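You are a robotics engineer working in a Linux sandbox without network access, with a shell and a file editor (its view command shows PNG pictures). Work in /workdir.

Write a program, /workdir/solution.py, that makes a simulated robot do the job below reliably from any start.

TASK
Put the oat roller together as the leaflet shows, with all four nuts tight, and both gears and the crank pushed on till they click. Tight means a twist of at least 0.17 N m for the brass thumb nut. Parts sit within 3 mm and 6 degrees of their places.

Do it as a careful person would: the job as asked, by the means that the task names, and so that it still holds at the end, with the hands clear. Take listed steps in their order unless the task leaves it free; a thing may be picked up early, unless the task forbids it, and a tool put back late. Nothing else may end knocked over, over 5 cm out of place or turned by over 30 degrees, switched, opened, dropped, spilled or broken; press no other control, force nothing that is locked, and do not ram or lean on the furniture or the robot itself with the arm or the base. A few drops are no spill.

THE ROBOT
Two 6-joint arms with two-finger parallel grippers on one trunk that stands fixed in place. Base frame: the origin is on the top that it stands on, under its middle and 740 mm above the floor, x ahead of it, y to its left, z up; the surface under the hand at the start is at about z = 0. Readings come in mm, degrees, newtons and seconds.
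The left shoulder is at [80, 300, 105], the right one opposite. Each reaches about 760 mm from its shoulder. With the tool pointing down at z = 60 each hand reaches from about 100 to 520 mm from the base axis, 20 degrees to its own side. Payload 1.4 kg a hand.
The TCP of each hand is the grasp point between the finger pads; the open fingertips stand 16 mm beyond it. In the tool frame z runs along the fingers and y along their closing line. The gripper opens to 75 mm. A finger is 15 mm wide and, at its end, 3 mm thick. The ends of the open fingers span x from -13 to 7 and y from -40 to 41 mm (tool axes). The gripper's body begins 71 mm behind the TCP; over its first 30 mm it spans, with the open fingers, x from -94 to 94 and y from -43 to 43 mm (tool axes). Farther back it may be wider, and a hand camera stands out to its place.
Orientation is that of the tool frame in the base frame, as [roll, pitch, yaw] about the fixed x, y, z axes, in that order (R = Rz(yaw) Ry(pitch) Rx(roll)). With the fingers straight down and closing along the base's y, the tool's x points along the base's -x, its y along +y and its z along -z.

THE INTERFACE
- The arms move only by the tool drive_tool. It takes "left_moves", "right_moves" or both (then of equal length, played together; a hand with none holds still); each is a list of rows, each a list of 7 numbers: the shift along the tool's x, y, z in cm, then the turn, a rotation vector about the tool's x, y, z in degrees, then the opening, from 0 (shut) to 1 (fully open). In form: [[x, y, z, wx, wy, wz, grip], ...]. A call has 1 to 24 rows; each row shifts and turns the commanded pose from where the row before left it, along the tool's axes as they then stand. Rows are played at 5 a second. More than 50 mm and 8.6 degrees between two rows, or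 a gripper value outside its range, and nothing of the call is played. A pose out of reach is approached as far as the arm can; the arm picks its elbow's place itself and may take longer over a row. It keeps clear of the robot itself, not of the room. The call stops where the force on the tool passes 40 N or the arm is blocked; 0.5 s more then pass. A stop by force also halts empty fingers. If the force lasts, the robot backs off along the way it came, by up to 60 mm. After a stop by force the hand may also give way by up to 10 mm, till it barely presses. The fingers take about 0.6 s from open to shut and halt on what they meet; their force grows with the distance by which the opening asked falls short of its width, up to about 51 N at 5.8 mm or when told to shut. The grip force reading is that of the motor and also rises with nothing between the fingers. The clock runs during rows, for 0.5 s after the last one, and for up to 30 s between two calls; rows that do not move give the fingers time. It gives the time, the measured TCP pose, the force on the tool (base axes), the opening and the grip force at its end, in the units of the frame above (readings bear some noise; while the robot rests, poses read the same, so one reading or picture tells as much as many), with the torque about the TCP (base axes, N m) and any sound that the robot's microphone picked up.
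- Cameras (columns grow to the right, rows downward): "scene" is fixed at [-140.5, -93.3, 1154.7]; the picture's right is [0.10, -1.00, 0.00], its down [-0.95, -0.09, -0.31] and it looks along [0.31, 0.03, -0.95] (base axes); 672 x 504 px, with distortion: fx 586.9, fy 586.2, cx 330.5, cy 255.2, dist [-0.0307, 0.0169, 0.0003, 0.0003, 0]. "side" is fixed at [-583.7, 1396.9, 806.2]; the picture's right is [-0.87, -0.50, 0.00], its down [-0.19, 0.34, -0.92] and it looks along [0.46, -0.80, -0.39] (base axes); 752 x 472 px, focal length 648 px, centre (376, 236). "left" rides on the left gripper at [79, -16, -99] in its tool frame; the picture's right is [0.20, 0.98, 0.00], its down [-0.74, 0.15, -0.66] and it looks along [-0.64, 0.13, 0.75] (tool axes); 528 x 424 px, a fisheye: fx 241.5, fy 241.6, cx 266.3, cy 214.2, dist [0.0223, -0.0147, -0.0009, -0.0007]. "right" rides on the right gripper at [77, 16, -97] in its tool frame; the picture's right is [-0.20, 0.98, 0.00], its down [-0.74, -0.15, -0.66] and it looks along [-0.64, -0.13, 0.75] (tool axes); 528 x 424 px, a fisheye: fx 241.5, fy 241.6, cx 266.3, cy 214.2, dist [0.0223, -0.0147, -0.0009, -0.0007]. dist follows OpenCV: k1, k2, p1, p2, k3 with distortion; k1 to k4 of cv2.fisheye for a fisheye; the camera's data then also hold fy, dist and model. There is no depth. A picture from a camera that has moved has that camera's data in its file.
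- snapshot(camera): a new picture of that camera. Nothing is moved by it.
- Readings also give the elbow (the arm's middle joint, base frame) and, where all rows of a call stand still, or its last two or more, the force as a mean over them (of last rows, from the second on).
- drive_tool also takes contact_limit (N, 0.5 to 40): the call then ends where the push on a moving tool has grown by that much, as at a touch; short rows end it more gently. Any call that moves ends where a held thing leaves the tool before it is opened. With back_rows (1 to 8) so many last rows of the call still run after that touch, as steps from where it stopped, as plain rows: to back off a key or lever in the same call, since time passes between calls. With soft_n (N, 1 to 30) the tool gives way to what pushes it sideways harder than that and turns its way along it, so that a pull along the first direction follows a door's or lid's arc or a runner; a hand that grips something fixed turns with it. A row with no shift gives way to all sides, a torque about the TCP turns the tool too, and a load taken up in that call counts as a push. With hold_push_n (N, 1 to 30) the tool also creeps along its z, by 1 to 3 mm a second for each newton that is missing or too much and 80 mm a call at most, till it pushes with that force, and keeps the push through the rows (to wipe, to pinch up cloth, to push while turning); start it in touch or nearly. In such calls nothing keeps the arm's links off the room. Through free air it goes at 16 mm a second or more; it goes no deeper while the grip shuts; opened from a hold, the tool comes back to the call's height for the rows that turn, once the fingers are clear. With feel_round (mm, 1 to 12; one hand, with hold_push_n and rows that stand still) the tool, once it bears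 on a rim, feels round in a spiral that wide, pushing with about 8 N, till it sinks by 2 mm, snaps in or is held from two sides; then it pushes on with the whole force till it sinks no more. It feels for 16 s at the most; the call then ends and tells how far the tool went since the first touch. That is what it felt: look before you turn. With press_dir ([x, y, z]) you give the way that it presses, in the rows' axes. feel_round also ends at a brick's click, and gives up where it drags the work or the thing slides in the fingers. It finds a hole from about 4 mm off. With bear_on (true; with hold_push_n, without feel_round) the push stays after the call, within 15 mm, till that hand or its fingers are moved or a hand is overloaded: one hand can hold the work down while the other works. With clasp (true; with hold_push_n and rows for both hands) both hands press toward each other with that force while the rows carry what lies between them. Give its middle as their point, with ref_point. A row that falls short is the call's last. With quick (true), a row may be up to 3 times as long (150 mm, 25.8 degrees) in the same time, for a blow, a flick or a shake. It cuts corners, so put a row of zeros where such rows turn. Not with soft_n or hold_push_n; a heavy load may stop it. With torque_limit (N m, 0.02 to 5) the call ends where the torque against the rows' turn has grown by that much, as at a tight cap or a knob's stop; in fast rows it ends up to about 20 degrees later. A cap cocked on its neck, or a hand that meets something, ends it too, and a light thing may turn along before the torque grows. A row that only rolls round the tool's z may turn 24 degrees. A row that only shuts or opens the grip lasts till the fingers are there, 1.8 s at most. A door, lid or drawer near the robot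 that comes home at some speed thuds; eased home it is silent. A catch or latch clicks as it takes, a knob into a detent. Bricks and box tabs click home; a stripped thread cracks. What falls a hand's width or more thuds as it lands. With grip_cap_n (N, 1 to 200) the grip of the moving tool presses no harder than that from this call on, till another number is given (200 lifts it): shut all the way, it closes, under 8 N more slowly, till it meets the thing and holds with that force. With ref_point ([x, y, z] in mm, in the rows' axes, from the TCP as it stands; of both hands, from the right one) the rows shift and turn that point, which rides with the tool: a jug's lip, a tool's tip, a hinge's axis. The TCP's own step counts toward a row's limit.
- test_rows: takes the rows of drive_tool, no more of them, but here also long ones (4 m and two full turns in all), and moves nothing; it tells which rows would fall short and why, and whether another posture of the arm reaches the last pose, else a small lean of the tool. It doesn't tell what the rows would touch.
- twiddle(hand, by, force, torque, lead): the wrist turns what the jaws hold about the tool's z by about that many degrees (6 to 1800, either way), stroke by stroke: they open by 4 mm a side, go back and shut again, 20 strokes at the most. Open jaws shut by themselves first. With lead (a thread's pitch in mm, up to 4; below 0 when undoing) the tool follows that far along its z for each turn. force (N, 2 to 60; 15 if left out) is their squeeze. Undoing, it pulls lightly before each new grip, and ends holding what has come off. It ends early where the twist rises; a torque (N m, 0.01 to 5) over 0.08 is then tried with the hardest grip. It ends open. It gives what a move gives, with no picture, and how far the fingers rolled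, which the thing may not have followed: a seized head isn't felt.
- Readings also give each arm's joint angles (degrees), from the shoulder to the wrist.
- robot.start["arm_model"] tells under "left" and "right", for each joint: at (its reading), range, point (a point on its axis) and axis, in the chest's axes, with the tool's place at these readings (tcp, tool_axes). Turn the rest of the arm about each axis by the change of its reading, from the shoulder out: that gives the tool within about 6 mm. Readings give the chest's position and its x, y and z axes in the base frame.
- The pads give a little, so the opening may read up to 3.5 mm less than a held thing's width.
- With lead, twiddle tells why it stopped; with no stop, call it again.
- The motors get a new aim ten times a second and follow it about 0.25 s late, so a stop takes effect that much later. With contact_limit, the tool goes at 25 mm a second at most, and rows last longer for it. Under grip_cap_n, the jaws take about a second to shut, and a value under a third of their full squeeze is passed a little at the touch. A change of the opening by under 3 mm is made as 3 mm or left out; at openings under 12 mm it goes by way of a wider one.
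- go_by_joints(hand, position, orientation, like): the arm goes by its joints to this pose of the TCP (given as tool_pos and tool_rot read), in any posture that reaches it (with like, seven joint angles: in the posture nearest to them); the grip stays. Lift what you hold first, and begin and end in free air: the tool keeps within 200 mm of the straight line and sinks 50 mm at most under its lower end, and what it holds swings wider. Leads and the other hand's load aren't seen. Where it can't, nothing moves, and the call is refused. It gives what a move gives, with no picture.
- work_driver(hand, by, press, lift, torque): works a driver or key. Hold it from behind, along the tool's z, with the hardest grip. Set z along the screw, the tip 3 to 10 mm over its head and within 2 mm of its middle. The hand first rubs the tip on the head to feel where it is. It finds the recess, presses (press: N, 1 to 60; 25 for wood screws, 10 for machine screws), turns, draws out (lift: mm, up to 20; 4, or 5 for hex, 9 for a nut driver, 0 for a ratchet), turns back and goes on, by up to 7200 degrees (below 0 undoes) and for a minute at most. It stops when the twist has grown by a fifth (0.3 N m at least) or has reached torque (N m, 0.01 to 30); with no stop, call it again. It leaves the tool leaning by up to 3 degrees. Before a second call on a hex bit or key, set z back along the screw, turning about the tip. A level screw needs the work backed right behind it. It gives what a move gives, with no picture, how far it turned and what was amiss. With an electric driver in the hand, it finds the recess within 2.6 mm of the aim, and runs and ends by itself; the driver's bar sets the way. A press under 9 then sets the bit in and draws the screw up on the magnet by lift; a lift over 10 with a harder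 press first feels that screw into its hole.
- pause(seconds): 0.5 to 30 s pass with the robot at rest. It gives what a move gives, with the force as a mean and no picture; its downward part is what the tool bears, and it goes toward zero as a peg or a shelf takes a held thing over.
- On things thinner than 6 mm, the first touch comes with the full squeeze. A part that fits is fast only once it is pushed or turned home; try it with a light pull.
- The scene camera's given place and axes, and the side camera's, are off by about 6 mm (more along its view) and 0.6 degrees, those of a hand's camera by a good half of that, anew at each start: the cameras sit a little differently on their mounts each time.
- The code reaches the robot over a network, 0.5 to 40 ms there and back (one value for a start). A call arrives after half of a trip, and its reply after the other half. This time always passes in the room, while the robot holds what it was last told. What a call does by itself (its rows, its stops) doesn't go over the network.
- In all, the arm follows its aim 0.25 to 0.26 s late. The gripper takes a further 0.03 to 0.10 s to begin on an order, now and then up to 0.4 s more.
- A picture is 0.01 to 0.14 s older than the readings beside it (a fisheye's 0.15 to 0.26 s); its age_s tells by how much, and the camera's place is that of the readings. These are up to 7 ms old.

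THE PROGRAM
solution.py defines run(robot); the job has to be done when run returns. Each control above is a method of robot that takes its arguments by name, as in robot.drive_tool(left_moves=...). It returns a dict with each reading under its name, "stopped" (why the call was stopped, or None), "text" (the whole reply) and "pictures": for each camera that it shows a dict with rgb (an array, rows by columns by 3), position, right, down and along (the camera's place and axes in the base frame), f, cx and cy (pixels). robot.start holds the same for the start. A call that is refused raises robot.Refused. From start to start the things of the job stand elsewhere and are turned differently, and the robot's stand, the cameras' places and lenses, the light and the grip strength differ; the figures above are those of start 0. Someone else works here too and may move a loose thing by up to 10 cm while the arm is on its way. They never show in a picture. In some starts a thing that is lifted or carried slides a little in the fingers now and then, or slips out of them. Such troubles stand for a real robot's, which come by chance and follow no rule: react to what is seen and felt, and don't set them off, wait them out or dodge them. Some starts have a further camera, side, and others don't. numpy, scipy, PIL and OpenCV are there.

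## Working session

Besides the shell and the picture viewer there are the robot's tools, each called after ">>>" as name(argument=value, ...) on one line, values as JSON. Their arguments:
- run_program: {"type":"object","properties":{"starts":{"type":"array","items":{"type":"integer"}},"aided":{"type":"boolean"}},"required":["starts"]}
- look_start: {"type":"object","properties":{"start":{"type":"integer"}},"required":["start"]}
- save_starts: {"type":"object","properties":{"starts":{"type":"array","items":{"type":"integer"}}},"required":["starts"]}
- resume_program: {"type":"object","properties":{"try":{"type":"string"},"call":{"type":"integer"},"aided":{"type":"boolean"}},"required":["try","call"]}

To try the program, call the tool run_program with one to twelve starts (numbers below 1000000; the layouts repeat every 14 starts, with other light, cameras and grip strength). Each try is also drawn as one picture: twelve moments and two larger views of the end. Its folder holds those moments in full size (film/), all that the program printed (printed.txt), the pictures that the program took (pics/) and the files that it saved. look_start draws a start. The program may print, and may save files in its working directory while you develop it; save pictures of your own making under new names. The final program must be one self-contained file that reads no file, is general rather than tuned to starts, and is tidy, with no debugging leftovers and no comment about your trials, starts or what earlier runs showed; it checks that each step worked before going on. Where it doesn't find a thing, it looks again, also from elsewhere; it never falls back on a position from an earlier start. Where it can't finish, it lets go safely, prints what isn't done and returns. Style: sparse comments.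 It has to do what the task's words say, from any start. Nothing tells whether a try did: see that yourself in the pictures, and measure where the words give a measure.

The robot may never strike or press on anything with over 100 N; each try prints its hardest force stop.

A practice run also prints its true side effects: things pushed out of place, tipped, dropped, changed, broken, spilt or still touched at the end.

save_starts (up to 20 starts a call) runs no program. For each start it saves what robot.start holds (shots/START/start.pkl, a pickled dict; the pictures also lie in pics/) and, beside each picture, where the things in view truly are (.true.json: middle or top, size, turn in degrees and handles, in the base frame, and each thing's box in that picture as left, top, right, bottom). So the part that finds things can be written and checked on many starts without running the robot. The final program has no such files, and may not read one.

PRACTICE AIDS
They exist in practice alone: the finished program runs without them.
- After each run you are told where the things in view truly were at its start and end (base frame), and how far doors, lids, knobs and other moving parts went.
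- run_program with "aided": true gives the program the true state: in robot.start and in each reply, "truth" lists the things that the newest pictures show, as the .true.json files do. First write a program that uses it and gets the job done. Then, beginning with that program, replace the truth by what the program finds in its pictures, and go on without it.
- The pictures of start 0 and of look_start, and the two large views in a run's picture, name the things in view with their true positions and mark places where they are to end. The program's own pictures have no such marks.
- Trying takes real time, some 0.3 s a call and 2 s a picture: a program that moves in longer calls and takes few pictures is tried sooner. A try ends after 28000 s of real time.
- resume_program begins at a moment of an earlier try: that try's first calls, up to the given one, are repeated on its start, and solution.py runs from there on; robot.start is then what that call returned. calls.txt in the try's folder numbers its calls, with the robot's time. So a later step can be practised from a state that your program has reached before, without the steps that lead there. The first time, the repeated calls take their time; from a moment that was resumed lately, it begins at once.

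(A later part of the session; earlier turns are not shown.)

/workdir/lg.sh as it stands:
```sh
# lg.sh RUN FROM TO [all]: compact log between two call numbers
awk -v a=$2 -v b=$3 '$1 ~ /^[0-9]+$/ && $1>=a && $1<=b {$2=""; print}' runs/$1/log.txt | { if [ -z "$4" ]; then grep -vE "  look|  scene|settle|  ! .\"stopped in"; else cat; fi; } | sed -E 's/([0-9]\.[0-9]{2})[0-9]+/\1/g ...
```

>>> run_program(starts=[62,68,79,58])

```text
start 62: the program ran to its end; ended at 1897 s after 1070 calls; force stops 0; side effects: none; picture: runs/026_start62/film.png
truly, at the start (base frame, mm): oat roller base middle [347.0, -382.0, 62.0], turned 145.0 degrees; side frame middle [396.0, -151.0, 41.0], turned 142.0 degrees; bearing bar middle [50.0, -97.0, 11.0], turned 106.0 degrees; side frame middle [134.0, 136.0, 41.0], turned 122.0 degrees; bearing bar middle [281.0, -95.0, 11.0], turned 38.0 degrees; fluted roller middle [459.0, -535.0, 26.0], turned -152.0 degrees; black roller middle [509.0, -501.0, 26.0], turned -152.0 degrees; oat hopper middle [466.0, -270.0, 38.0], turned -63.0 degrees; hopper lid middle [815.0, -265.0, 17.0], turned -179.0 degrees; flake box middle [370.0, 47.0, 20.0], turned -168.0 degrees; brass gear middle [557.0, -342.0, 6.0], turned 120.0 degrees; white gear middle [695.0, -644.0, 6.0], turned -35.0 degrees; roller crank middle [642.0, -552.0, 11.0], turned 40.0 degrees; brass thumb nut middle [130.0, -52.0, 8.0], turned 90.0 degrees; brass thumb nut middle [287.0, -238.0, 8.0], turned -80.0 degrees; brass thumb nut middle [231.0, 122.0, 8.0], turned 95.0 degrees
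truly, at the end (base frame, mm): oat roller base middle [459.0, -113.0, 62.0], turned -164.0 degrees; side frame middle [415.0, -125.0, 61.0], turned -164.0 degrees; bearing bar middle [497.0, -103.0, 112.0], turned 16.0 degrees; side frame middle [503.0, -100.0, 61.0], turned 16.0 degrees; bearing bar middle [423.0, -125.0, 112.0], turned 16.0 degrees; fluted roller middle [443.0, -101.0, 96.0], turned 106.0 degrees; black roller middle [458.0, -129.0, 96.0], turned 106.0 degrees; oat hopper middle [461.0, -113.0, 150.0], turned 17.0 degrees; hopper lid middle [462.0, -114.0, 198.0], turned -163.0 degrees; flake box middle [456.0, -103.0, 40.0], turned -164.0 degrees; brass gear middle [404.0, -113.0, 96.0], turned 106.0 degrees; white gear middle [412.0, -142.0, 96.0], turned -74.0 degrees; roller crank middle [367.0, -123.0, 69.0], turned -72.0 degrees; brass thumb nut middle [433.0, -164.0, 119.0], turned 78.0 degrees; brass thumb nut middle [410.0, -84.0, 119.0], turned -13.0 degrees; brass thumb nut middle [508.0, -143.0, 119.0], turned 122.0 degrees
The oat roller is put together.

start 68: the program ran to its end; ended at 1753 s after 977 calls; force stops 0; side effects: none; picture: runs/026_start68/film.png
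truly, at the start (base frame, mm): oat roller base middle [338.0, -169.0, 62.0], turned -45.0 degrees; side frame middle [171.0, -228.0, 41.0], turned -54.0 degrees; bearing bar middle [-34.0, 127.0, 11.0], turned 62.0 degrees; side frame middle [223.0, -15.0, 41.0], turned -97.0 degrees; bearing bar middle [315.0, 139.0, 11.0], turned 18.0 degrees; fluted roller middle [493.0, -412.0, 26.0], turned -106.0 degrees; black roller middle [502.0, -352.0, 26.0], turned -106.0 degrees; oat hopper middle [295.0, -383.0, 38.0], turned -138.0 degrees; hopper lid middle [767.0, -161.0, 17.0], turned -80.0 degrees; flake box middle [501.0, -120.0, 20.0], turned 25.0 degrees; brass gear middle [789.0, -500.0, 6.0], turned -153.0 degrees; white gear middle [772.0, -384.0, 6.0], turned 108.0 degrees; roller crank middle [619.0, -583.0, 11.0], turned 52.0 degrees; brass thumb nut middle [129.0, 226.0, 8.0], turned -2.0 degrees; brass thumb nut middle [170.0, 116.0, 8.0], turned -143.0 degrees; brass thumb nut middle [421.0, 26.0, 8.0], turned -109.0 degrees
truly, at the end (base frame, mm): oat roller base middle [271.0, 40.0, 62.0], turned -133.0 degrees; side frame middle [301.0, 74.0, 61.0], turned 47.0 degrees; bearing bar middle [245.0, 13.0, 112.0], turned 47.0 degrees; side frame middle [240.0, 8.0, 61.0], turned -133.0 degrees; bearing bar middle [297.0, 69.0, 112.0], turned -133.0 degrees; fluted roller middle [251.0, 42.0, 96.0], turned 137.0 degrees; black roller middle [279.0, 26.0, 96.0], turned 137.0 degrees; oat hopper middle [272.0, 41.0, 150.0], turned -133.0 degrees; hopper lid middle [272.0, 41.0, 198.0], turned -134.0 degrees; flake box middle [266.0, 46.0, 40.0], turned -133.0 degrees; brass gear middle [223.0, 12.0, 96.0], turned -43.0 degrees; white gear middle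 [246.0, -10.0, 96.0], turned 137.0 degrees; roller crank middle [197.0, -16.0, 69.0], turned -42.0 degrees; brass thumb nut middle [267.0, 97.0, 119.0], turned 57.0 degrees; brass thumb nut middle [214.0, 40.0, 119.0], turned -157.0 degrees; brass thumb nut middle [329.0, 40.0, 119.0], turned -131.0 degrees
The oat roller is put together.

start 79: the program ran to its end; ended at 1656 s after 917 calls; force stops 0; side effects: none; picture: runs/026_start79/film.png
truly, at the start (base frame, mm): oat roller base middle [326.0, -174.0, 62.0], turned 47.0 degrees; side frame middle [182.0, -135.0, 41.0], turned 143.0 degrees; bearing bar middle [111.0, 118.0, 11.0], turned 112.0 degrees; side frame middle [152.0, 21.0, 41.0], turned 99.0 degrees; bearing bar middle [-33.0, 142.0, 11.0], turned 92.0 degrees; fluted roller middle [496.0, -417.0, 26.0], turned -102.0 degrees; black roller middle [501.0, -357.0, 26.0], turned -102.0 degrees; oat hopper middle [586.0, -119.0, 38.0], turned 56.0 degrees; hopper lid middle [696.0, -259.0, 17.0], turned -120.0 degrees; flake box middle [470.0, -24.0, 20.0], turned 129.0 degrees; brass gear middle [399.0, -307.0, 6.0], turned 88.0 degrees; white gear middle [511.0, -211.0, 6.0], turned 2.0 degrees; roller crank middle [720.0, -446.0, 11.0], turned 10.0 degrees; brass thumb nut middle [348.0, 155.0, 8.0], turned 108.0 degrees; brass thumb nut middle [261.0, 263.0, 8.0], turned 36.0 degrees; brass thumb nut middle [348.0, 57.0, 8.0], turned -180.0 degrees
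truly, at the end (base frame, mm): oat roller base middle [344.0, -71.0, 62.0], turned -165.0 degrees; side frame middle [300.0, -82.0, 61.0], turned -165.0 degrees; bearing bar middle [308.0, -82.0, 112.0], turned 15.0 degrees; side frame middle [388.0, -59.0, 61.0], turned 15.0 degrees; bearing bar middle [381.0, -60.0, 112.0], turned -165.0 degrees; fluted roller middle [327.0, -59.0, 96.0], turned 105.0 degrees; black roller middle [342.0, -87.0, 96.0], turned 105.0 degrees; oat hopper middle [345.0, -72.0, 150.0], turned 17.0 degrees; hopper lid middle [345.0, -72.0, 198.0], turned -163.0 degrees; flake box middle [342.0, -60.0, 40.0], turned -165.0 degrees; brass gear middle [288.0, -69.0, 96.0], turned -75.0 degrees; white gear middle [296.0, -100.0, 96.0], turned -75.0 degrees; roller crank middle [251.0, -79.0, 69.0], turned 105.0 degrees; brass thumb nut middle [371.0, -20.0, 119.0], turned 15.0 degrees; brass thumb nut middle [393.0, -101.0, 119.0], turned -87.0 degrees; brass thumb nut middle [318.0, -122.0, 119.0], turned 171.0 degrees
The oat roller is put together.

start 58: the program ran to its end; ended at 1788 s after 857 calls; force stops 0; side effects: none; picture: runs/026_start58/film.png
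truly, at the start (base frame, mm): oat roller base middle [230.0, -333.0, 62.0], turned -63.0 degrees; side frame middle [411.0, -301.0, 41.0], turned 164.0 degrees; bearing bar middle [491.0, 61.0, 11.0], turned -33.0 degrees; side frame middle [162.0, -134.0, 41.0], turned 101.0 degrees; bearing bar middle [190.0, -7.0, 11.0], turned -65.0 degrees; fluted roller middle [274.0, -544.0, 26.0], turned 172.0 degrees; black roller middle [334.0, -545.0, 26.0], turned 172.0 degrees; oat hopper middle [528.0, -543.0, 38.0], turned 63.0 degrees; hopper lid middle [464.0, -728.0, 17.0], turned 178.0 degrees; flake box middle [448.0, -84.0, 20.0], turned 50.0 degrees; brass gear middle [54.0, -605.0, 6.0], turned -77.0 degrees; white gear middle [103.0, -523.0, 6.0], turned -141.0 degrees; roller crank middle [206.0, -777.0, 11.0], turned 5.0 degrees; brass thumb nut middle [300.0, -186.0, 8.0], turned -15.0 degrees; brass thumb nut middle [330.0, -20.0, 8.0], turned 141.0 degrees; brass thumb nut middle [157.0, 86.0, 8.0], turned 179.0 degrees
truly, at the end (base frame, mm): oat roller base middle [260.0, -141.0, 62.0], turned -94.0 degrees; side frame middle [257.0, -186.0, 61.0], turned -94.0 degrees; bearing bar middle [263.0, -103.0, 112.0], turned -94.0 degrees; side frame middle [263.0, -96.0, 61.0], turned 86.0 degrees; bearing bar middle [257.0, -180.0, 112.0], turned -94.0 degrees; fluted roller middle [276.0, -129.0, 96.0], turned -4.0 degrees; black roller middle [244.0, -134.0, 96.0], turned -4.0 degrees; oat hopper middle [528.0, -543.0, 38.0], turned 63.0 degrees; hopper lid middle [464.0, -728.0, 17.0], turned 178.0 degrees; flake box middle [268.0, -142.0, 40.0], turned 87.0 degrees; brass gear middle [54.0, -605.0, 6.0], turned -77.0 degrees; white gear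 middle [462.0, -36.0, 18.0], turned 177.0 degrees; roller crank middle [206.0, -777.0, 11.0], turned 5.0 degrees; brass thumb nut middle [221.0, -100.0, 119.0], turned -24.0 degrees; brass thumb nut middle [216.0, -178.0, 119.0], turned -64.0 degrees; brass thumb nut middle [304.0, -105.0, 119.0], turned 78.0 degrees
Stopped: not found: white gear
Not done: a white gear is not fitted; a brass gear is not fitted; a crank is not fitted; a hopper is not fitted; a lid is not fitted
```

```bash
cd /workdir; rm -rf /tmp/src_r3; cp -r src /tmp/src_r3; ls runs/026_start62; for s in 62 68 79 58; do echo == $s; grep -E "TROUBLE|END|FAILED|heard" runs/026_start$s/log.txt | cut -c1-170; done
```

```text
calls.txt
ck_bar.pkl
ck_black.pkl
ck_box.pkl
ck_brass.pkl
ck_crank.pkl
ck_fluted.pkl
ck_frame.pkl
ck_hopper.pkl
ck_lid.pkl
ck_nut.pkl
ck_white.pkl
film
film.png
log.txt
ov
pics
printed.txt
solution.py
== 62
84 281 TROUBLE Trouble('the base is not where it was') 
355 875 TROUBLE Trouble('no finger gets to the place to push') 
356 878 TROUBLE Trouble('no finger gets to the place to push') 
357 880 TROUBLE Trouble('no finger gets to the place to push') 
840 2544 TROUBLE Trouble('no clear way for the right arm') 
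891 2671    ! ['heard: snap']
920 2772    ! ['heard: snap']
966 2904    ! ['heard: snap']
1070 3148 END []
== 68
731 2334    ! ['heard: snap']
806 2498    ! ['heard: snap']
879 2658    ! ['heard: snap']
977 2878 END []
== 79
597 2120    ! ['heard: snap']
628 2237    ! ['heard: snap']
675 2342 TROUBLE Trouble('the crank is not where it was') 
699 2416    ! ['heard: snap']
859 2837 TROUBLE Trouble('the lid does not go in') 
861 2841 TROUBLE Trouble('the lid does not go in') 
862 2843 TROUBLE Trouble('the lid does not go in') 
866 2856    ! ['heard: thud']
917 3002 END []
== 58
32 152 TROUBLE Trouble('the nut slipped out of the fingers') 
640 1988    ! ['heard: thud', 'stopped in row 14 (left hand): the held thing left the tool; the commanded pose is now the measured one']
640 1988 TROUBLE Trouble('the white gear slipped out of the fingers') 
684 2108 TROUBLE Trouble('not found: white gear') 
727 2224 TROUBLE Trouble('not found: white gear') 
770 2338 TROUBLE Trouble('not found: white gear') 
813 2435 TROUBLE Trouble('not found: white gear') 
856 2533 TROUBLE Trouble('not found: white gear') 
856 2533 STEP FAILED .of(kind) if t.seat and not t.done), None) or self.mount(kind)
857 2538 END ['a white gear is not fitted', 'a brass gear is not fitted', 'a crank is not fitted', 'a hopper is not fitted', 'a lid is not fitted']
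```

View /workdir/runs/026_start62/film.png

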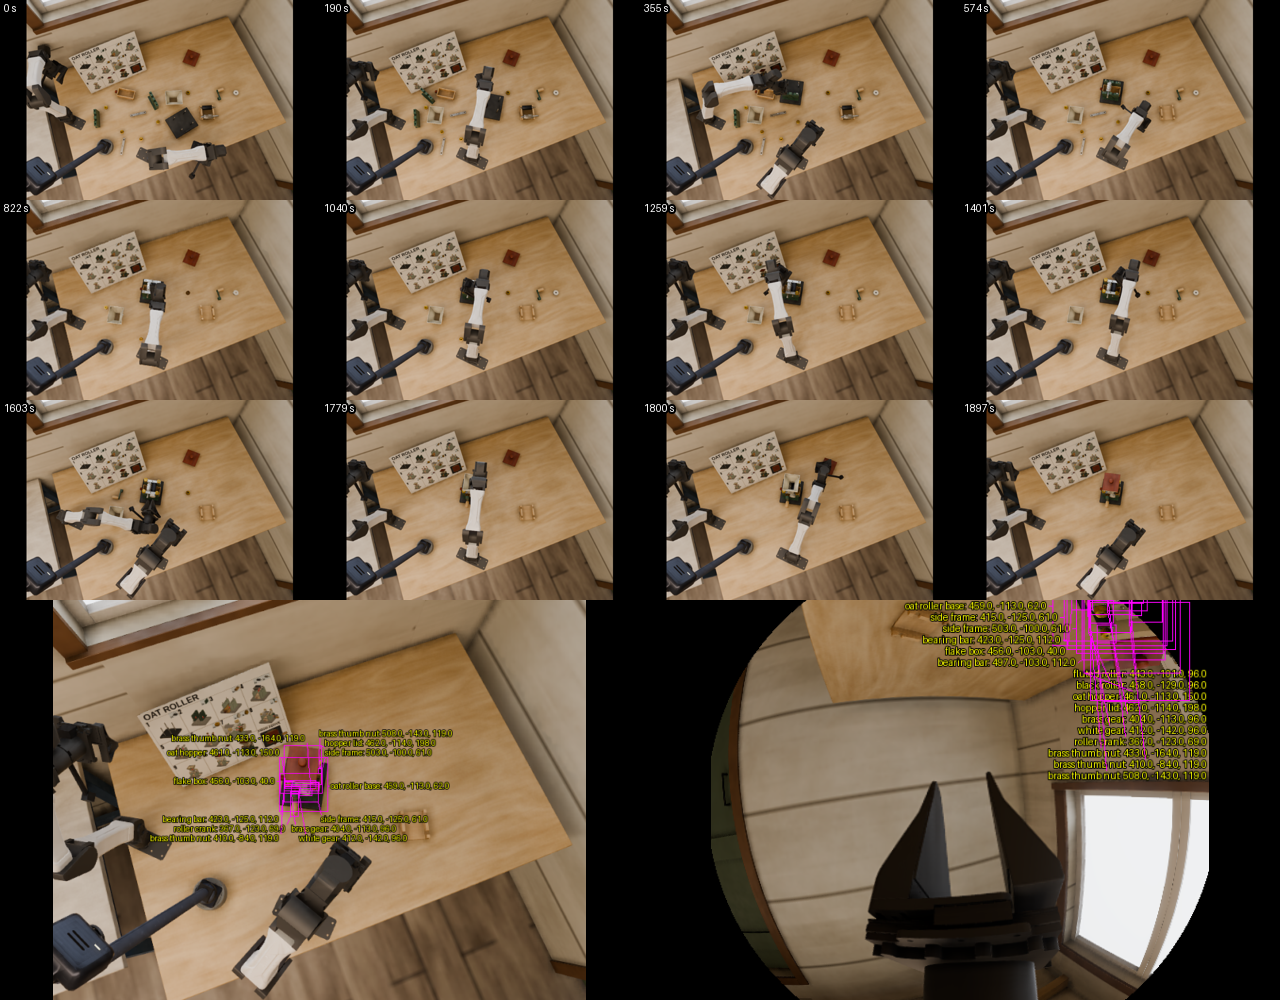

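```bash
cd /workdir; W=420 sh lg.sh 026_start58 0 110 | grep -v HINDR | cut -c1-420 | head -70
```

```text
3  find base [ 224. -337.] -63 0.33 leaflet [560. -75.] -4 1.00 lid [ 459. -731.] -1 1.00 hopper [ 521. -546.] 64 1.00 frame [ 412. -307.] 164 0.53 frame [ 159. -147.] 100 0.57 cradle -- fluted roller -- black roller -- box [431. -84.] 50 0.64 crank [ 173. -756.] -82 1.00 bar [183. -13.] 116 1.00 bar [484. 56.] 147 1.00 white gear [ 100. -531.] 0 1.00 brass gear [ 50. -612.] 0 1.00 nut [ 463. -220.] 0 1.00 nut [321. 
16  find base [ 223. -335.] -63 0.11 leaflet [563. -69.] -4 1.00 lid [ 461. -731.] -2 1.00 hopper [ 522. -545.] 64 1.00 frame [ 412. -303.] 164 0.55 frame [ 156. -142.] 100 0.60 cradle [ 301. -539.] -97 0.38 fluted roller [ 271. -535.] -97 1.00 black roller [ 330. -543.] -97 1.00 box [433. -78.] 49 0.57 crank [ 172. -757.] -82 1.00 bar [181. -7.] 115 1.00 bar [485. 62.] 147 1.00 white gear [ 98. -530.] 0 1.00 brass g
19  find base [ 224. -336.] 116 0.03
21  find base [ 224. -336.] 116 0.08
21  STEP OK survey [] clock 75.3
22  ROUTE 14.9 [21, 68, 85] from [ 222.6 -335.04 116.75] to [ 232.67 -136.71 106.57] 8.6 5.9 ['frame', 'nut']
22  RELAY nut [ 293. -187. 10.] 13 0 [316. 72.]
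22  PICK nut right [ 293. -187. 0.] tool z [ 0.25 0.07 -0.97] x [-0.93 -0.25 -0.26] centre [ 0. 0. 11.] cost 0.37 0.82 6
31  closed 21.4 for 23.5 rel [ 0. -0. 0.2 -0.1 0.3 0.5]
32  ! [' the held thing left the tool; the commanded pose is now the measured one']
32  TROUBLE Trouble('the nut slipped out of the fingers')
34  GONE nut True None [ 294. -188. 0.]
35  find nut --
37  find nut [ 294. -187.] 0 1.00
37  ROUTE 15.0 [68, 85] from [ 223.59 -335.44 116.95] to [ 254.9 -164.14 92.6 ] 9.6 5.9 ['frame', 'nut']
37  RELAY nut [ 294. -187. 10.] 13 0 [388. 72.]
37  PICK nut left [ 294. -187. 0.] tool z [ 0.25 -0.43 -0.87] x [-0.43 0.75 -0.5 ] centre [ 0. 0. 11.] cost 0.6 1.16 6
44  closed 22.3 for 23.5 rel [-0.1 -0.1 -0.2 0.1 0.3 -0.4]
46  in hand [ 0.1 -0.6 -0.2 -0. -0.1 -0.3] 0.68 F [-0.93 1.85 -1.44] [-0.02 -0.05 0.01]
46  CARRY nut 0.5 tool z [ 0.49 -0.13 -0.86]
48  in hand [ 0.2 1.1 -0.3 -0.5 -0. -0.5] 0.83 F [ 1.53 -1.11 -1.04] [ 0. -0.03 0. ]
54  ROUTE 13.5 [68, 85] from [ 223.48 -335.49 116.95] to [ 254.81 -164.19 92.59] 9.6 5.9 ['frame']
54  RELAY frame [ 155. -136. 41.] 8 0 [248. 162.]
54  PICK frame right [ 156. -143. 0.] tool z [ 0.49 0.1 -0.87] x [-0.85 -0.17 -0.5 ] centre [ 0. 0. 71.] cost 0.3 1.28 6
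61  closed 15.8 for 15.8 rel [-0.1 -0.2 -0.2 0.2 0.4 0.7]
63  in hand [-0. -0.1 -0.1 0.5 -0. 1.1] 0.88 F [ 0.12 0.14 -4.87] [-0.04 0.01 0. ]
63  CARRY frame 0.3 tool z [ 0.43 0.26 -0.87]
65  in hand [-0.1 -0.1 -0.2 0.5 0. 1. ] 0.83 F [-0.95 -4.05 -4.64] [-0.01 0. -0.02]
71  ROUTE 12.0 [68, 85] from [ 223.43 -335.45 116.93] to [ 254.82 -164.17 92.57] 9.6 5.9 []
71  PICK base right [ 223. -335. -0.] tool z [ 0.26 -0.02 -0.97] x [-0.96 0.05 -0.26] centre [ 39. -42. 100.] cost 0.07 2.13 6
79  lift 5.7 [3. 2.58 2.16] [ 0.49 -2.21 -18.56] [-0.01 0.12 -0.05] 0.8
80  hauled 5.7 [ 3.7 2.43 -0.51] [ -4.3 -7.26 -22.89] [ 0.14 -0.06 0. ] 0.8 None
84  after [ 267.93 -220.26 116.3 ] [ 272.26 -224.37 122.51] 0.69 planned [ 264.87 -222.92 116.97] stud [ 39. -42.] step [ 81.65 -87.94]
85  ROUTE 10.9 [86] from [ 272.13 -224.42 122.55] to [ 246.41 -135.17 87.74] 8.3 5.9 ['nut']
85  RELAY nut [322. -20. 9.] 16 0 [340. 120.]
85  PICK nut left [322. -20. -0.] tool z [-0.13 -0.22 -0.97] x [-0.48 -0.84 0.26] centre [ 0. 0. 11.] cost 0.37 0.98 6
92  closed 22.3 for 23.5 rel [ 0.2 0.1 0. 0.1 -0.5 -0.3]
94  in hand [-0. 2.2 -0. -0.2 -0.1 0.1] 0.82 F [ 0.61 -0.71 -1.82] [-0.01 0. 0. ]
94  CARRY nut 0.5 tool z [ 0.21 0.21 -0.96]
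97  in hand [ 0.1 1.3 0.1 -0.1 -0.1 0.3] 0.80 F [-0.35 0.11 0.54] [0.01 0.02 0.02]
103  ROUTE 9.4 [86] from [ 271.97 -224.41 122.49] to [ 246.35 -135.13 87.68] 8.3 5.9 []
103  PICK base left [ 272. -224. -0.] tool z [ 0.38 -0.6 -0.71] x [-0.38 0.6 -0.71] centre [ 39. 42. 100.] cost 0.67 2.05 6
```

```bash
cd /workdir; W=200 sh lg.sh 026_start79 715 920 | grep -v HINDR | awk '{k=$2} k=="bite"||k=="in"{c[k]++; if(c[k]>14 && c[k]%6) next} {print}' | head -90
```

```text
717  closed 2.8 for 3 rel [-0.3 0. -0. -0. 0.3 -0.7]
719  in hand [ 1.7 -0.9 -1.5 0. 0.5 -1.5] 0.77 F [-1.02 -0.55 -2.29] [0.04 0.04 0. ]
719  CARRY hopper 0.3 tool z [ 0.63 0.16 -0.76]
721  in hand [ 1.8 -0.4 -1.5 -0.3 0.5 -0.3] 0.82 F [-0.66 -0.45 -0.16] [0.04 0.05 0.02]
723  in hand [ 1.8 -0.4 -1.5 -0.2 0.5 -0.3] 0.77 F [0.72 2.29 0.5 ] [ 0.05 0.04 -0.01]
729  bite [0. 0.] left 9.2 of 11 F [0.01 2.37 6.77] [-0.12 0.04 -0.1 ] off [-0.3 -0.3 0.3 0.4 -0.8 9.2] None
732  in hand [ 1.7 -0.5 -1.6 -0.2 0.5 -0.4] 0.81 F [-0.85 -1.31 -2.25] [ 0.07 -0.01 -0.02]
735  bite [1.2 0. ] left 6.3 of 11 F [2.63 3.42 3.39] [ 0.03 0.02 -0.01] off [-0.2 0.2 -0. -0.1 -0.9 6.3] None
736  slide 0 F [0.9 2.32 4.65] [-0.13 0.2 0.01] off [-0.1 -0.1 -0.1 0. -0.1 -0.1] None
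739  inspect [0.82 0.8 0.79 0.79]
739  MISFIT hopper 0.78 [0.1 0.8 0.3 0.3] [-0.1 0.2 -0.2 -0.1 -0.8 0.1]
739  MISFIT hopper 0.78 [0.1 0.8 0.3 0.3] [-0.1 0.2 -0.2 -0.1 -0.8 0.1]
739  MISFIT hopper 0.78 [0.1 0.8 0.3 0.3] [-0.1 0.2 -0.2 -0.1 -0.8 0.1]
740  STEP OK fit ['hopper'] clock 1420.6
740  CHECKPOINT lid call 740
741  FETCH lid [2.9] [0.8, 0.8, 0.8]
741  PICK lid right [ 695. -255. -0.] tool z [ 0.63 0.37 -0.68] x [-0.59 -0.35 -0.73] centre [ 0. 0. 24.] cost 0.73 2.95 6
748  closed 24.5 for 25 rel [-0.1 0. 0.2 0.1 0.1 0. ]
750  in hand [-0.5 0.1 0.1 0.1 0.1 1.3] 0.61 F [-6.79 0.26 -1.48] [-0.03 -0.01 -0.02]
750  CARRY lid 0.6 tool z [ 0.71 -0.16 -0.68]
752  in hand [-0.5 0.1 0.1 0.1 0.2 1.4] 0.63 F [0.91 1.68 0.56] [0. 0.03 0.04]
754  in hand [-2.4 -0.6 0.4 -6.6 0.8 8.1] 0.68 F [1.33 2.78 1.39] [-0.02 0.01 0. ]
756  in hand [-0.8 0.1 0. 2.1 -1.3 -1.2] 0.66 F [1.06 2.84 0.67] [-0.02 0.04 0. ]
759  bite [0. 0.] left 5.8 of 6 F [-0.04 3.61 9.86] [-0.13 0.23 -0.01] off [-0.5 -0.8 -0.1 0.6 -2. 5.8] None
762  in hand [-0.9 -0.8 0.1 2.5 -1.6 -1.6] 0.66 F [-0.76 -1.25 -1.97] [-0.04 -0.02 0. ]
769  bite [1.2 0. ] left 4.3 of 6 F [0.75 2.27 6.72] [-0.14 0.21 0.02] off [-0.6 -0.5 0.2 2. -2.9 4.3] None
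772  in hand [-1.1 -2.9 0.3 2.1 -1.5 -1. ] 0.42 F [-0.59 -2.01 -2.4 ] [-0.04 -0.01 -0.01]
774  in hand [-2.4 -2.1 -1. -4.7 -0. 6.4] 0.52 F [1.29 2.16 1.06] [-0.03 0.05 0. ]
781  bite [-1.2 0. ] left 6.4 of 6 F [1.81 0.02 0.39] [-0.05 -0.03 0.01] off [ 0.5 -2.1 -0.2 7.7 3. 6.4] None
784  in hand [-0.7 -5. 0.2 -0.4 -0.7 3.9] 0.49 F [-1.43 -1.71 -2.26] [ 0.01 -0.04 -0.01]
786  in hand [-0.7 -5. 0.2 -0.3 -0.8 3.7] 0.47 F [ 0.21 -1.01 -1.19] [-0.01 -0.02 0. ]
791  bite [0. 0.] left 6.8 of 6 F [-1.55 3.98 10.88] [-0.07 0.15 -0.03] off [-1. -1.3 -0.3 1.8 -3.1 6.8] None
794  in hand [-0.7 -5. 0.2 -0.3 -0.8 3.7] 0.47 F [-0.83 -1.66 -1.89] [-0.04 -0.02 -0.02]
797  bite [0. 1.] left 7.0 of 6 F [-0.99 3.2 10.59] [-0.13 0.15 -0.03] off [-0.6 -1.2 -0.2 2.6 -1.5 7. ] None
806  bite [ 0. -1.] left 4.6 of 6 F [0.34 3.43 8.73] [-0.14 0.18 -0.05] off [-0.9 -0.5 0.2 -0.3 -3.9 4.6] None
815  bite [2.4 0. ] left 7.1 of 6 F [-1.39 1.89 8.61] [-0.09 0.13 0. ] off [-0.5 -1.3 -0.4 3.8 -4. 7.1] None
820  in hand [-0.5 -6.4 0.1 -2.6 -0.6 7. ] 0.56 F [-0.65 -0.96 -0.94] [-0.02 0. 0. ]
822  bite [-2.4 0. ] left 7.2 of 6 F [-0.71 3.2 8.67] [-0.08 0.15 -0.02] off [-0.7 -1.4 -0.1 -0.1 -0.9 7.2] None
830  bite [1.4 1.2] left 7.4 of 6 F [-1.83 0.33 7.89] [-0.1 0.19 0.04] off [-0.2 -1. -0.1 3.2 -1.3 7.4] None
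840  bite [-1.4 -1.2] left 6.9 of 6 F [-2.04 -1.21 5.41] [-0.12 0.18 0.01] off [-0.9 -1.4 0.1 0.1 -2.3 6.9] None
850  bite [ 1.4 -1.2] left 7.3 of 6 F [-2.38 1.65 8.98] [-0.1 0.15 0.01] off [-0.6 -1.4 -0.2 3.3 -4. 7.3] None
858  bite [-1.4 1.2] left 7.5 of 6 F [-2.17 -0.09 7.48] [-0.12 0.14 -0.06] off [-0.7 -1.5 0.2 1.6 -1. 7.5] None
859  TROUBLE Trouble('the lid does not go in')
861  TROUBLE Trouble('the lid does not go in')
862  in hand [-0.4 -6.5 0.2 -1.9 -0.6 6. ] 0.58 F [-0.7 -2.02 -2.39] [-0.04 -0.02 0. ]
862  TROUBLE Trouble('the lid does not go in')
866  ! ['heard: thud']
868  GONE lid True None [150. 56. 215.]
869  find lid [152. 64.] 58 1.00
871  find lid [152. 64.] 57 1.00
871  FETCH lid [1.8, 2.0] [0.8, 0.8, 0.8]
871  PICK lid right [152. 64. 0.] tool z [ 0.15 0.48 -0.87] x [-0.25 -0.83 -0.5 ] centre [ 0. 0. 24.] cost 0.3 1.83 6
878  closed 24.5 for 25 rel [ 0.1 0.1 -0. 0.2 -0.2 -0.5]
880  CARRY lid 0.5 tool z [ 0.42 0.27 -0.87]
893  in hand [-0.4 -4.3 0.6 0.2 -0.3 0.5] 0.77 F [1.16 0.92 1.09] [0. 0.03 0.02]
911  bite [0. 0.] left 0.8 of 6 F [-1.59 -1.64 0. ] [-0.04 0.04 -0.04] off [ 0. -0.1 -0. -0.2 -0.1 0.8] None
912  slide 0 F [0.61 0.54 4.36] [-0.13 0.09 -0.02] off [-0. -0.5 -0.1 1.3 -0.1 0.1] None
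915  inspect [0.81 0.75 0.78 0.78]
915  MISFIT lid 0.77 [0.4 1.5 0.1 0.1] [-0.1 -0. -0.1 1.5 -0.3 0.4]
915  MISFIT lid 0.77 [0.4 1.5 0.1 0.1] [-0.1 -0. -0.1 1.5 -0.3 0.4]
915  MISFIT lid 0.77 [0.4 1.5 0.1 0.1] [-0.1 -0. -0.1 1.5 -0.3 0.4]
916  STEP OK fit ['lid'] clock 1652.7
917  END []
```

View /workdir/runs/026_start58/film.png

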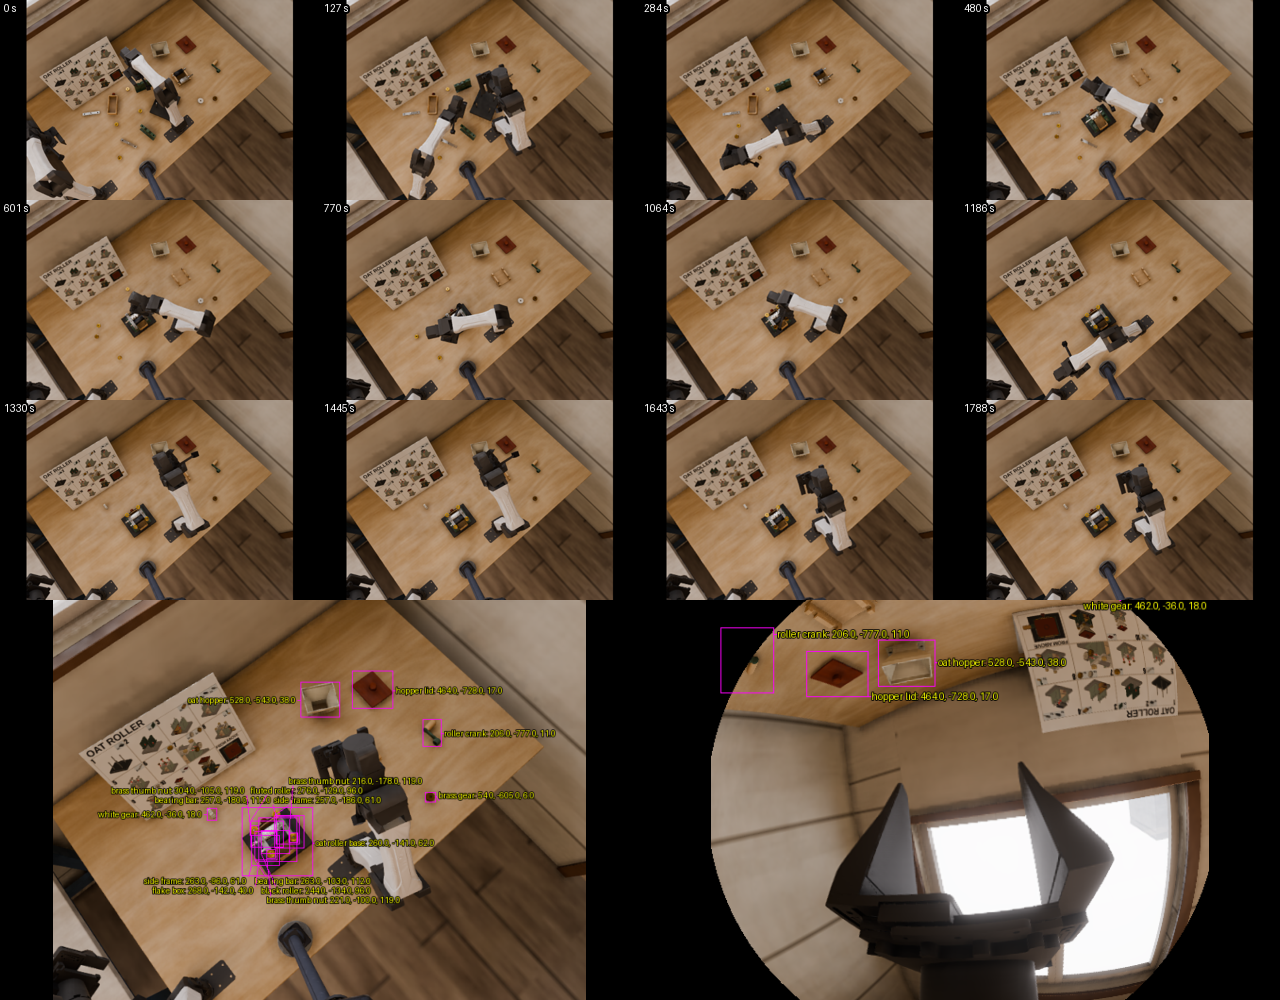

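```bash
cd /workdir; W=200 sh lg.sh 026_start58 600 660 | head -40; for s in 62 68 79 58; do echo == $s; grep -E "MISFIT box|CARRY box" runs/026_start$s/log.txt | cut -c1-150; grep -E "find base|find.* base" runs/026_start$s/log.txt | cut -c1-50; done; ls runs/026_start58/pics | head -40; cat mont.py
```

```text
600  inspect [0.91 0.88 0.88 0.88]
600  MISFIT nut 0.87 [0.5 0. 0.7 0.7] [-0.1 0.7 0. -0. -0. 0.5]
600  MISFIT nut 0.87 [0.5 0. 0.7 0.7] [-0.1 0.7 0. -0. -0. 0.5]
600  MISFIT nut 0.87 [0.5 0. 0.7 0.7] [-0.1 0.7 0. -0. -0. 0.5]
601  STEP OK fit ['nut'] clock 1145.8
601  CHECKPOINT white call 601
602  FETCH white gear [] [1.9, 2.0, 2.6]
602  RELAY white gear [ 98. -527. 6.] 8 8 [148. 96.]
602  PICK white gear right [ 98. -527. -0.] tool z [-0. -0. -1.] x [-0. 1. -0.] centre [0. 0. 9.] cost 0.3 0.85 6
614  closed 33.6 for 35 rel [ 0. 0.1 0.1 -0.1 0. 0.4]
616  in hand [-0.1 0.3 0. -0.3 0. 0.6] 0.54 F [-0.37 0.14 -1.14] [-0.02 0.01 -0.05]
616  CARRY white gear 0.7 tool z [ 0. -0. -1.]
619  in hand [-0.5 -2.5 0. -0. -0. 0.3] 0.58 F [-0.37 -0.28 0.91] [-0.02 0. -0.03]
625  FETCH white gear [2.7] [1.9, 2.0, 2.6]
625  PICK white gear left [148. 97. -0.] tool z [-0.18 -0.18 -0.97] x [-0.68 -0.68 0.26] centre [0. 0. 9.] cost 0.37 2.66 6
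636  closed 34.0 for 35 rel [0. 0.1 0. 0.4 0.2 0.5]
638  in hand [-0.1 1.9 -0.1 0.5 -0.1 1.4] 0.49 F [ 0.31 -0.2 -1.29] [-0.02 -0.02 0. ]
638  CARRY white gear 1.8 tool z [ 0.16 -0.97 -0.2 ]
640  ! ['heard: thud', ' the held thing left the tool; the commanded pose is now the measured one']
640  TROUBLE Trouble('the white gear slipped out of the fingers')
642  GONE white gear True None [237. -28. -0.]
643  find white gear --
646  find white gear --
648  find white gear --
== 62
246 645 CARRY box 0.7 tool z [ 0.14 -0.47 -0.87]
262 682 MISFIT box 0.7297155179142037 [-0.2  1.   0.5  0.7] [ 0.2 -0.5 -0.5  0.3 -1.  -0.2]
262 682 MISFIT box 0.7297155179142037 [-0.2  1.   0.5  0.7] [ 0.2 -0.5 -0.5  0.3 -1.  -0.2]
262 682 MISFIT box 0.7297155179142037 [-0.2  1.   0.5  0.7] [ 0.2 -0.5 -0.5  0.3 -1.  -0.2]
3 27 find base [ 342. -376.] 145 0.36 leaflet [436
14 79 find base [ 339. -382.] 144 0.34 leaflet [43
87 286 find base [ 414. -276.] -168 0.45
89 292 find base [ 414. -275.] -167 0.12
91 295 find base [ 414. -275.] -167 0.12
== 68
206 582 CARRY box 0.4 tool z [-0. -0. -1.]
226 615 CARRY box 0.4 tool z [ 0.48 -0.44 -0.76]
237 643 MISFIT box 0.7643936669550774 [-0.   1.9  0.9  1. ] [-0.7 -0.6 -0.3 -0.1  1.9 -0. ]
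237 643 MISFIT box 0.7643936669550774 [-0.   1.9  0.9  1. ] [-0.7 -0.6 -0.3 -0.1  1.9 -0. ]
237 643 MISFIT box 0.7643936669550774 [-0.   1.9  0.9  1. ] [-0.7 -0.6 -0.3 -0.1  1.9 -0. ]
3 25 find base [ 337. -163.] -45 0.48 leaflet [417
14 82 find base [ 340. -171.] -45 0.40 leaflet [42
== 79
24 124 CARRY box 0.5 tool z [ 0.09  0.49 -0.87]
179 530 CARRY box 0.5 tool z [ 0.14 -0.48 -0.86]
195 563 MISFIT box 0.7859165285293422 [-0.9  1.3  0.7  0.8] [-0.3 -0.7 -0.2 -0.5 -1.2 -0.9]
195 563 MISFIT box 0.7859165285293422 [-0.9  1.3  0.7  0.8] [-0.3 -0.7 -0.2 -0.5 -1.2 -0.9]
195 563 MISFIT box 0.7859165285293422 [-0.9  1.3  0.7  0.8] [-0.3 -0.7 -0.2 -0.5 -1.2 -0.9]
3 26 find base [ 326. -163.] 46 0.36 leaflet [383.
14 75 find base [ 323. -172.] 46 0.40 leaflet [380
== 58
188 531 CARRY box 0.2 tool z [ 0.25 -0.01 -0.97]
205 558 CARRY box 1.4 tool z [ 0.01  0.01 -1.  ]
221 590 MISFIT box 0.6355954267639868 [-4.1  1.2  1.   1.2] [ 0.1 -1.   0.5 -0.8 -0.8 -4.1]
221 590 MISFIT box 0.6355954267639868 [-4.1  1.2  1.   1.2] [ 0.1 -1.   0.5 -0.8 -0.8 -4.1]
221 590 MISFIT box 0.6355954267639868 [-4.1  1.2  1.   1.2] [ 0.1 -1.   0.5 -0.8 -0.8 -4.1]
3 26 find base [ 224. -337.] -63 0.33 leaflet [560
16 91 find base [ 223. -335.] -63 0.11 leaflet [56
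19 112 find base [ 224. -336.] 116 0.03
21 117 find base [ 224. -336.] 116 0.08
000_left.json
000_left.png
000_right.json
000_right.png
000_scene.json
000_scene.png
000_side.json
000_side.png
004_scene.json
004_scene.png
007_left.json
007_left.png
009_left.json
009_left.png
012_left.json
012_left.png
016_right.json
016_right.png
019_right.json
019_right.png
021_right.json
021_right.png
025_left.json
025_left.png
028_left.json
028_left.png
029_scene.json
029_scene.png
033_right.json
033_right.png
036_right.json
036_right.png
044_scene.json
044_scene.png
045_scene.json
045_scene.png
047_right.json
047_right.png
051_left.json
051_left.png
import sys, cv2, numpy as np
# mont.py DIR cols scale n1 n2 ... [crop=x0,y0,x1,y1]
d, cols, sc = sys.argv[1], int(sys.argv[2]), float(sys.argv[3])
crop = next((list(map(int, a[5:].split(','))) for a in sys.argv[4:] if a.startswith('crop=')), None)
ims = []
for n in sys.argv[4:]:
    if n.startswith('crop='): continue
    dd, n = (n.split(':') if ':' in n else (d, n))
    im = cv2.imread('runs/%s/ov/%s.jpg' % (dd, n))
    if im is None: print('none', n); continue
    if crop: im = im[crop[1]:crop[3], crop[0]:crop[2]]
    im = cv2.resize(im, None, fx=sc, fy=sc, interpolation=cv2.INTER_AREA if sc < 1 else cv2.INTER_CUBIC)
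    cv2.putText(im, n, (5, 20), 0, 0.7, (255, 255, 0), 2); ims.append(im)
while len(ims) % cols: ims.append(0 * ims[0])
cv2.imwrite('/tmp/m.png', np.vstack([np.hstack(ims[i:i + cols]) for i in range(0, len(ims), cols)]))
```

```bash
cd /workdir; python3 mont.py 026_start79 2 0.6 750 754 756 774 820 893
```

```text
(no output)
```

View /tmp/m.png

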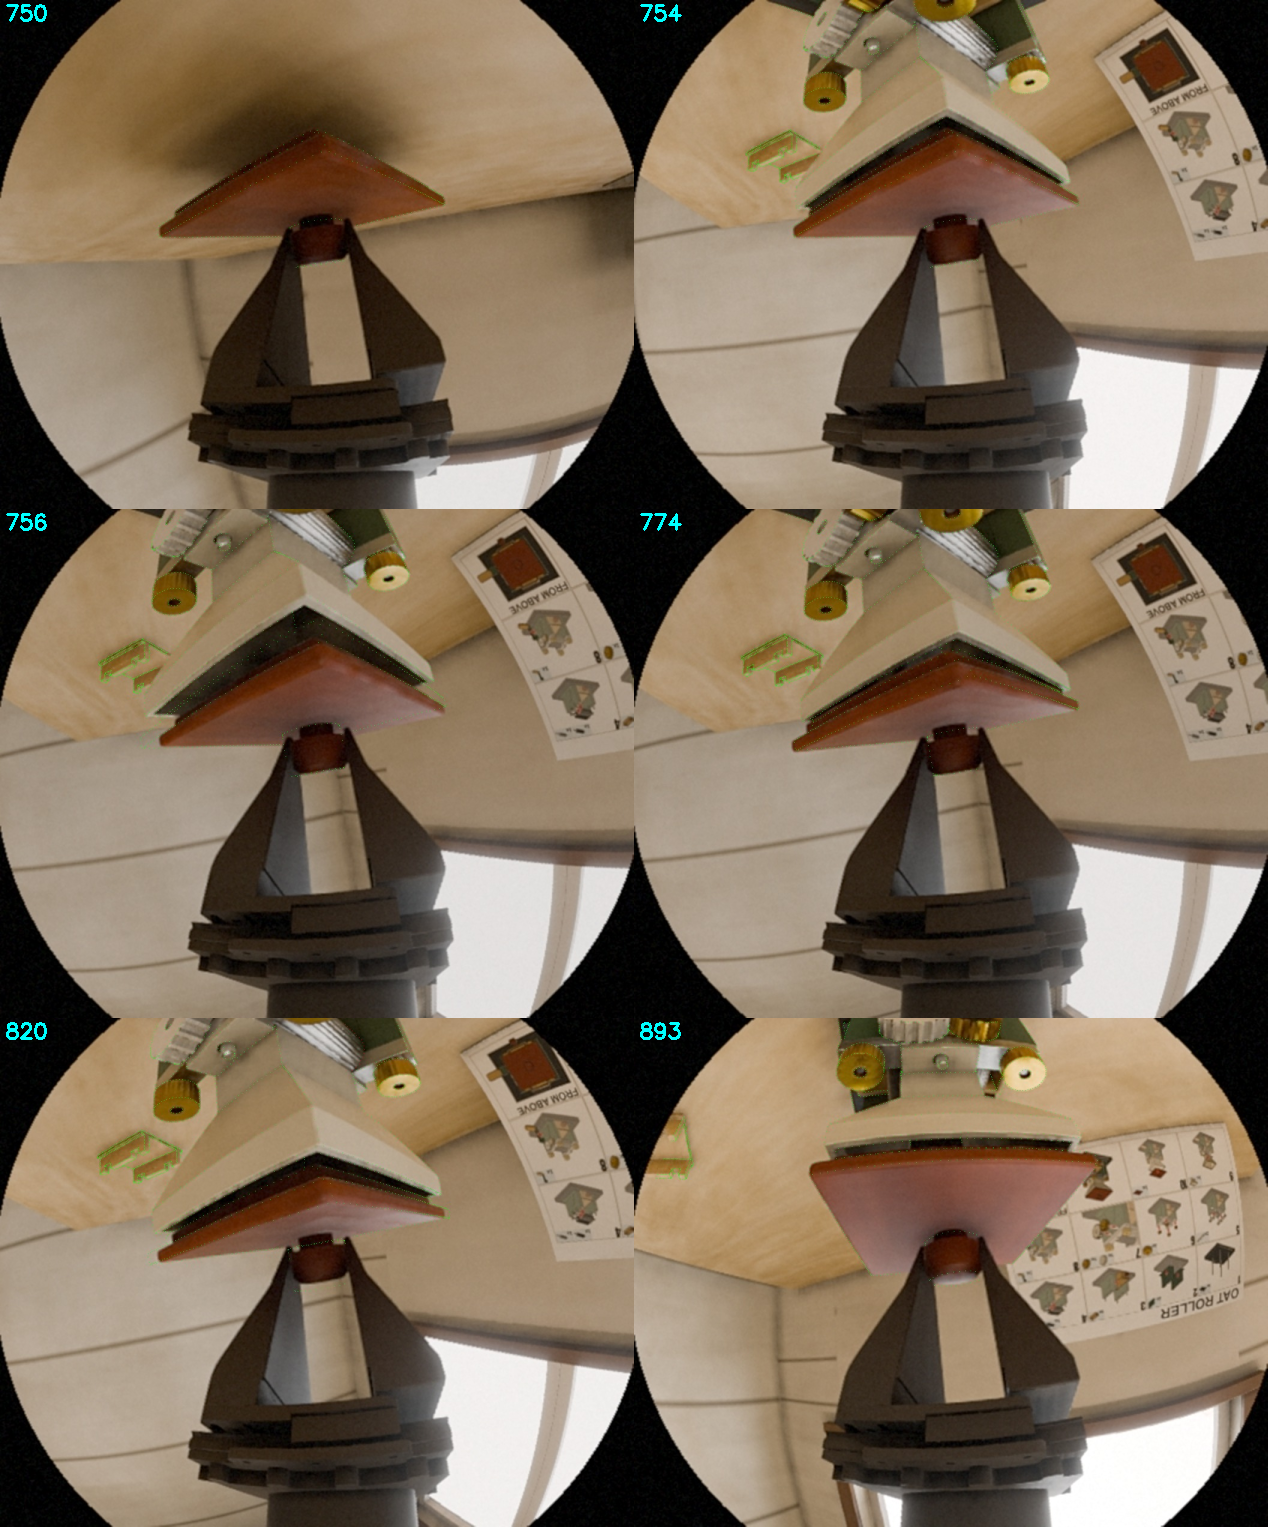

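```bash
cd /workdir; ls runs/026_start58/ov | sort -n | head -12 | tr '\n' ' '; python3 mont.py 026_start58 2 0.62 14 18 20 84
```

```text
5.jpg 7.jpg 9.jpg 12.jpg 14.jpg 16.jpg 19.jpg 21.jpg 25.jpg 27.jpg 37.jpg 40.jpg none 18
none 20[ WARN:0@0.022] global loadsave.cpp:275 findDecoder imread_('runs/026_start58/ov/18.jpg'): can't open/read file: check file path/integrity
[ WARN:0@0.023] global loadsave.cpp:275 findDecoder imread_('runs/026_start58/ov/20.jpg'): can't open/read file: check file path/integrity
```

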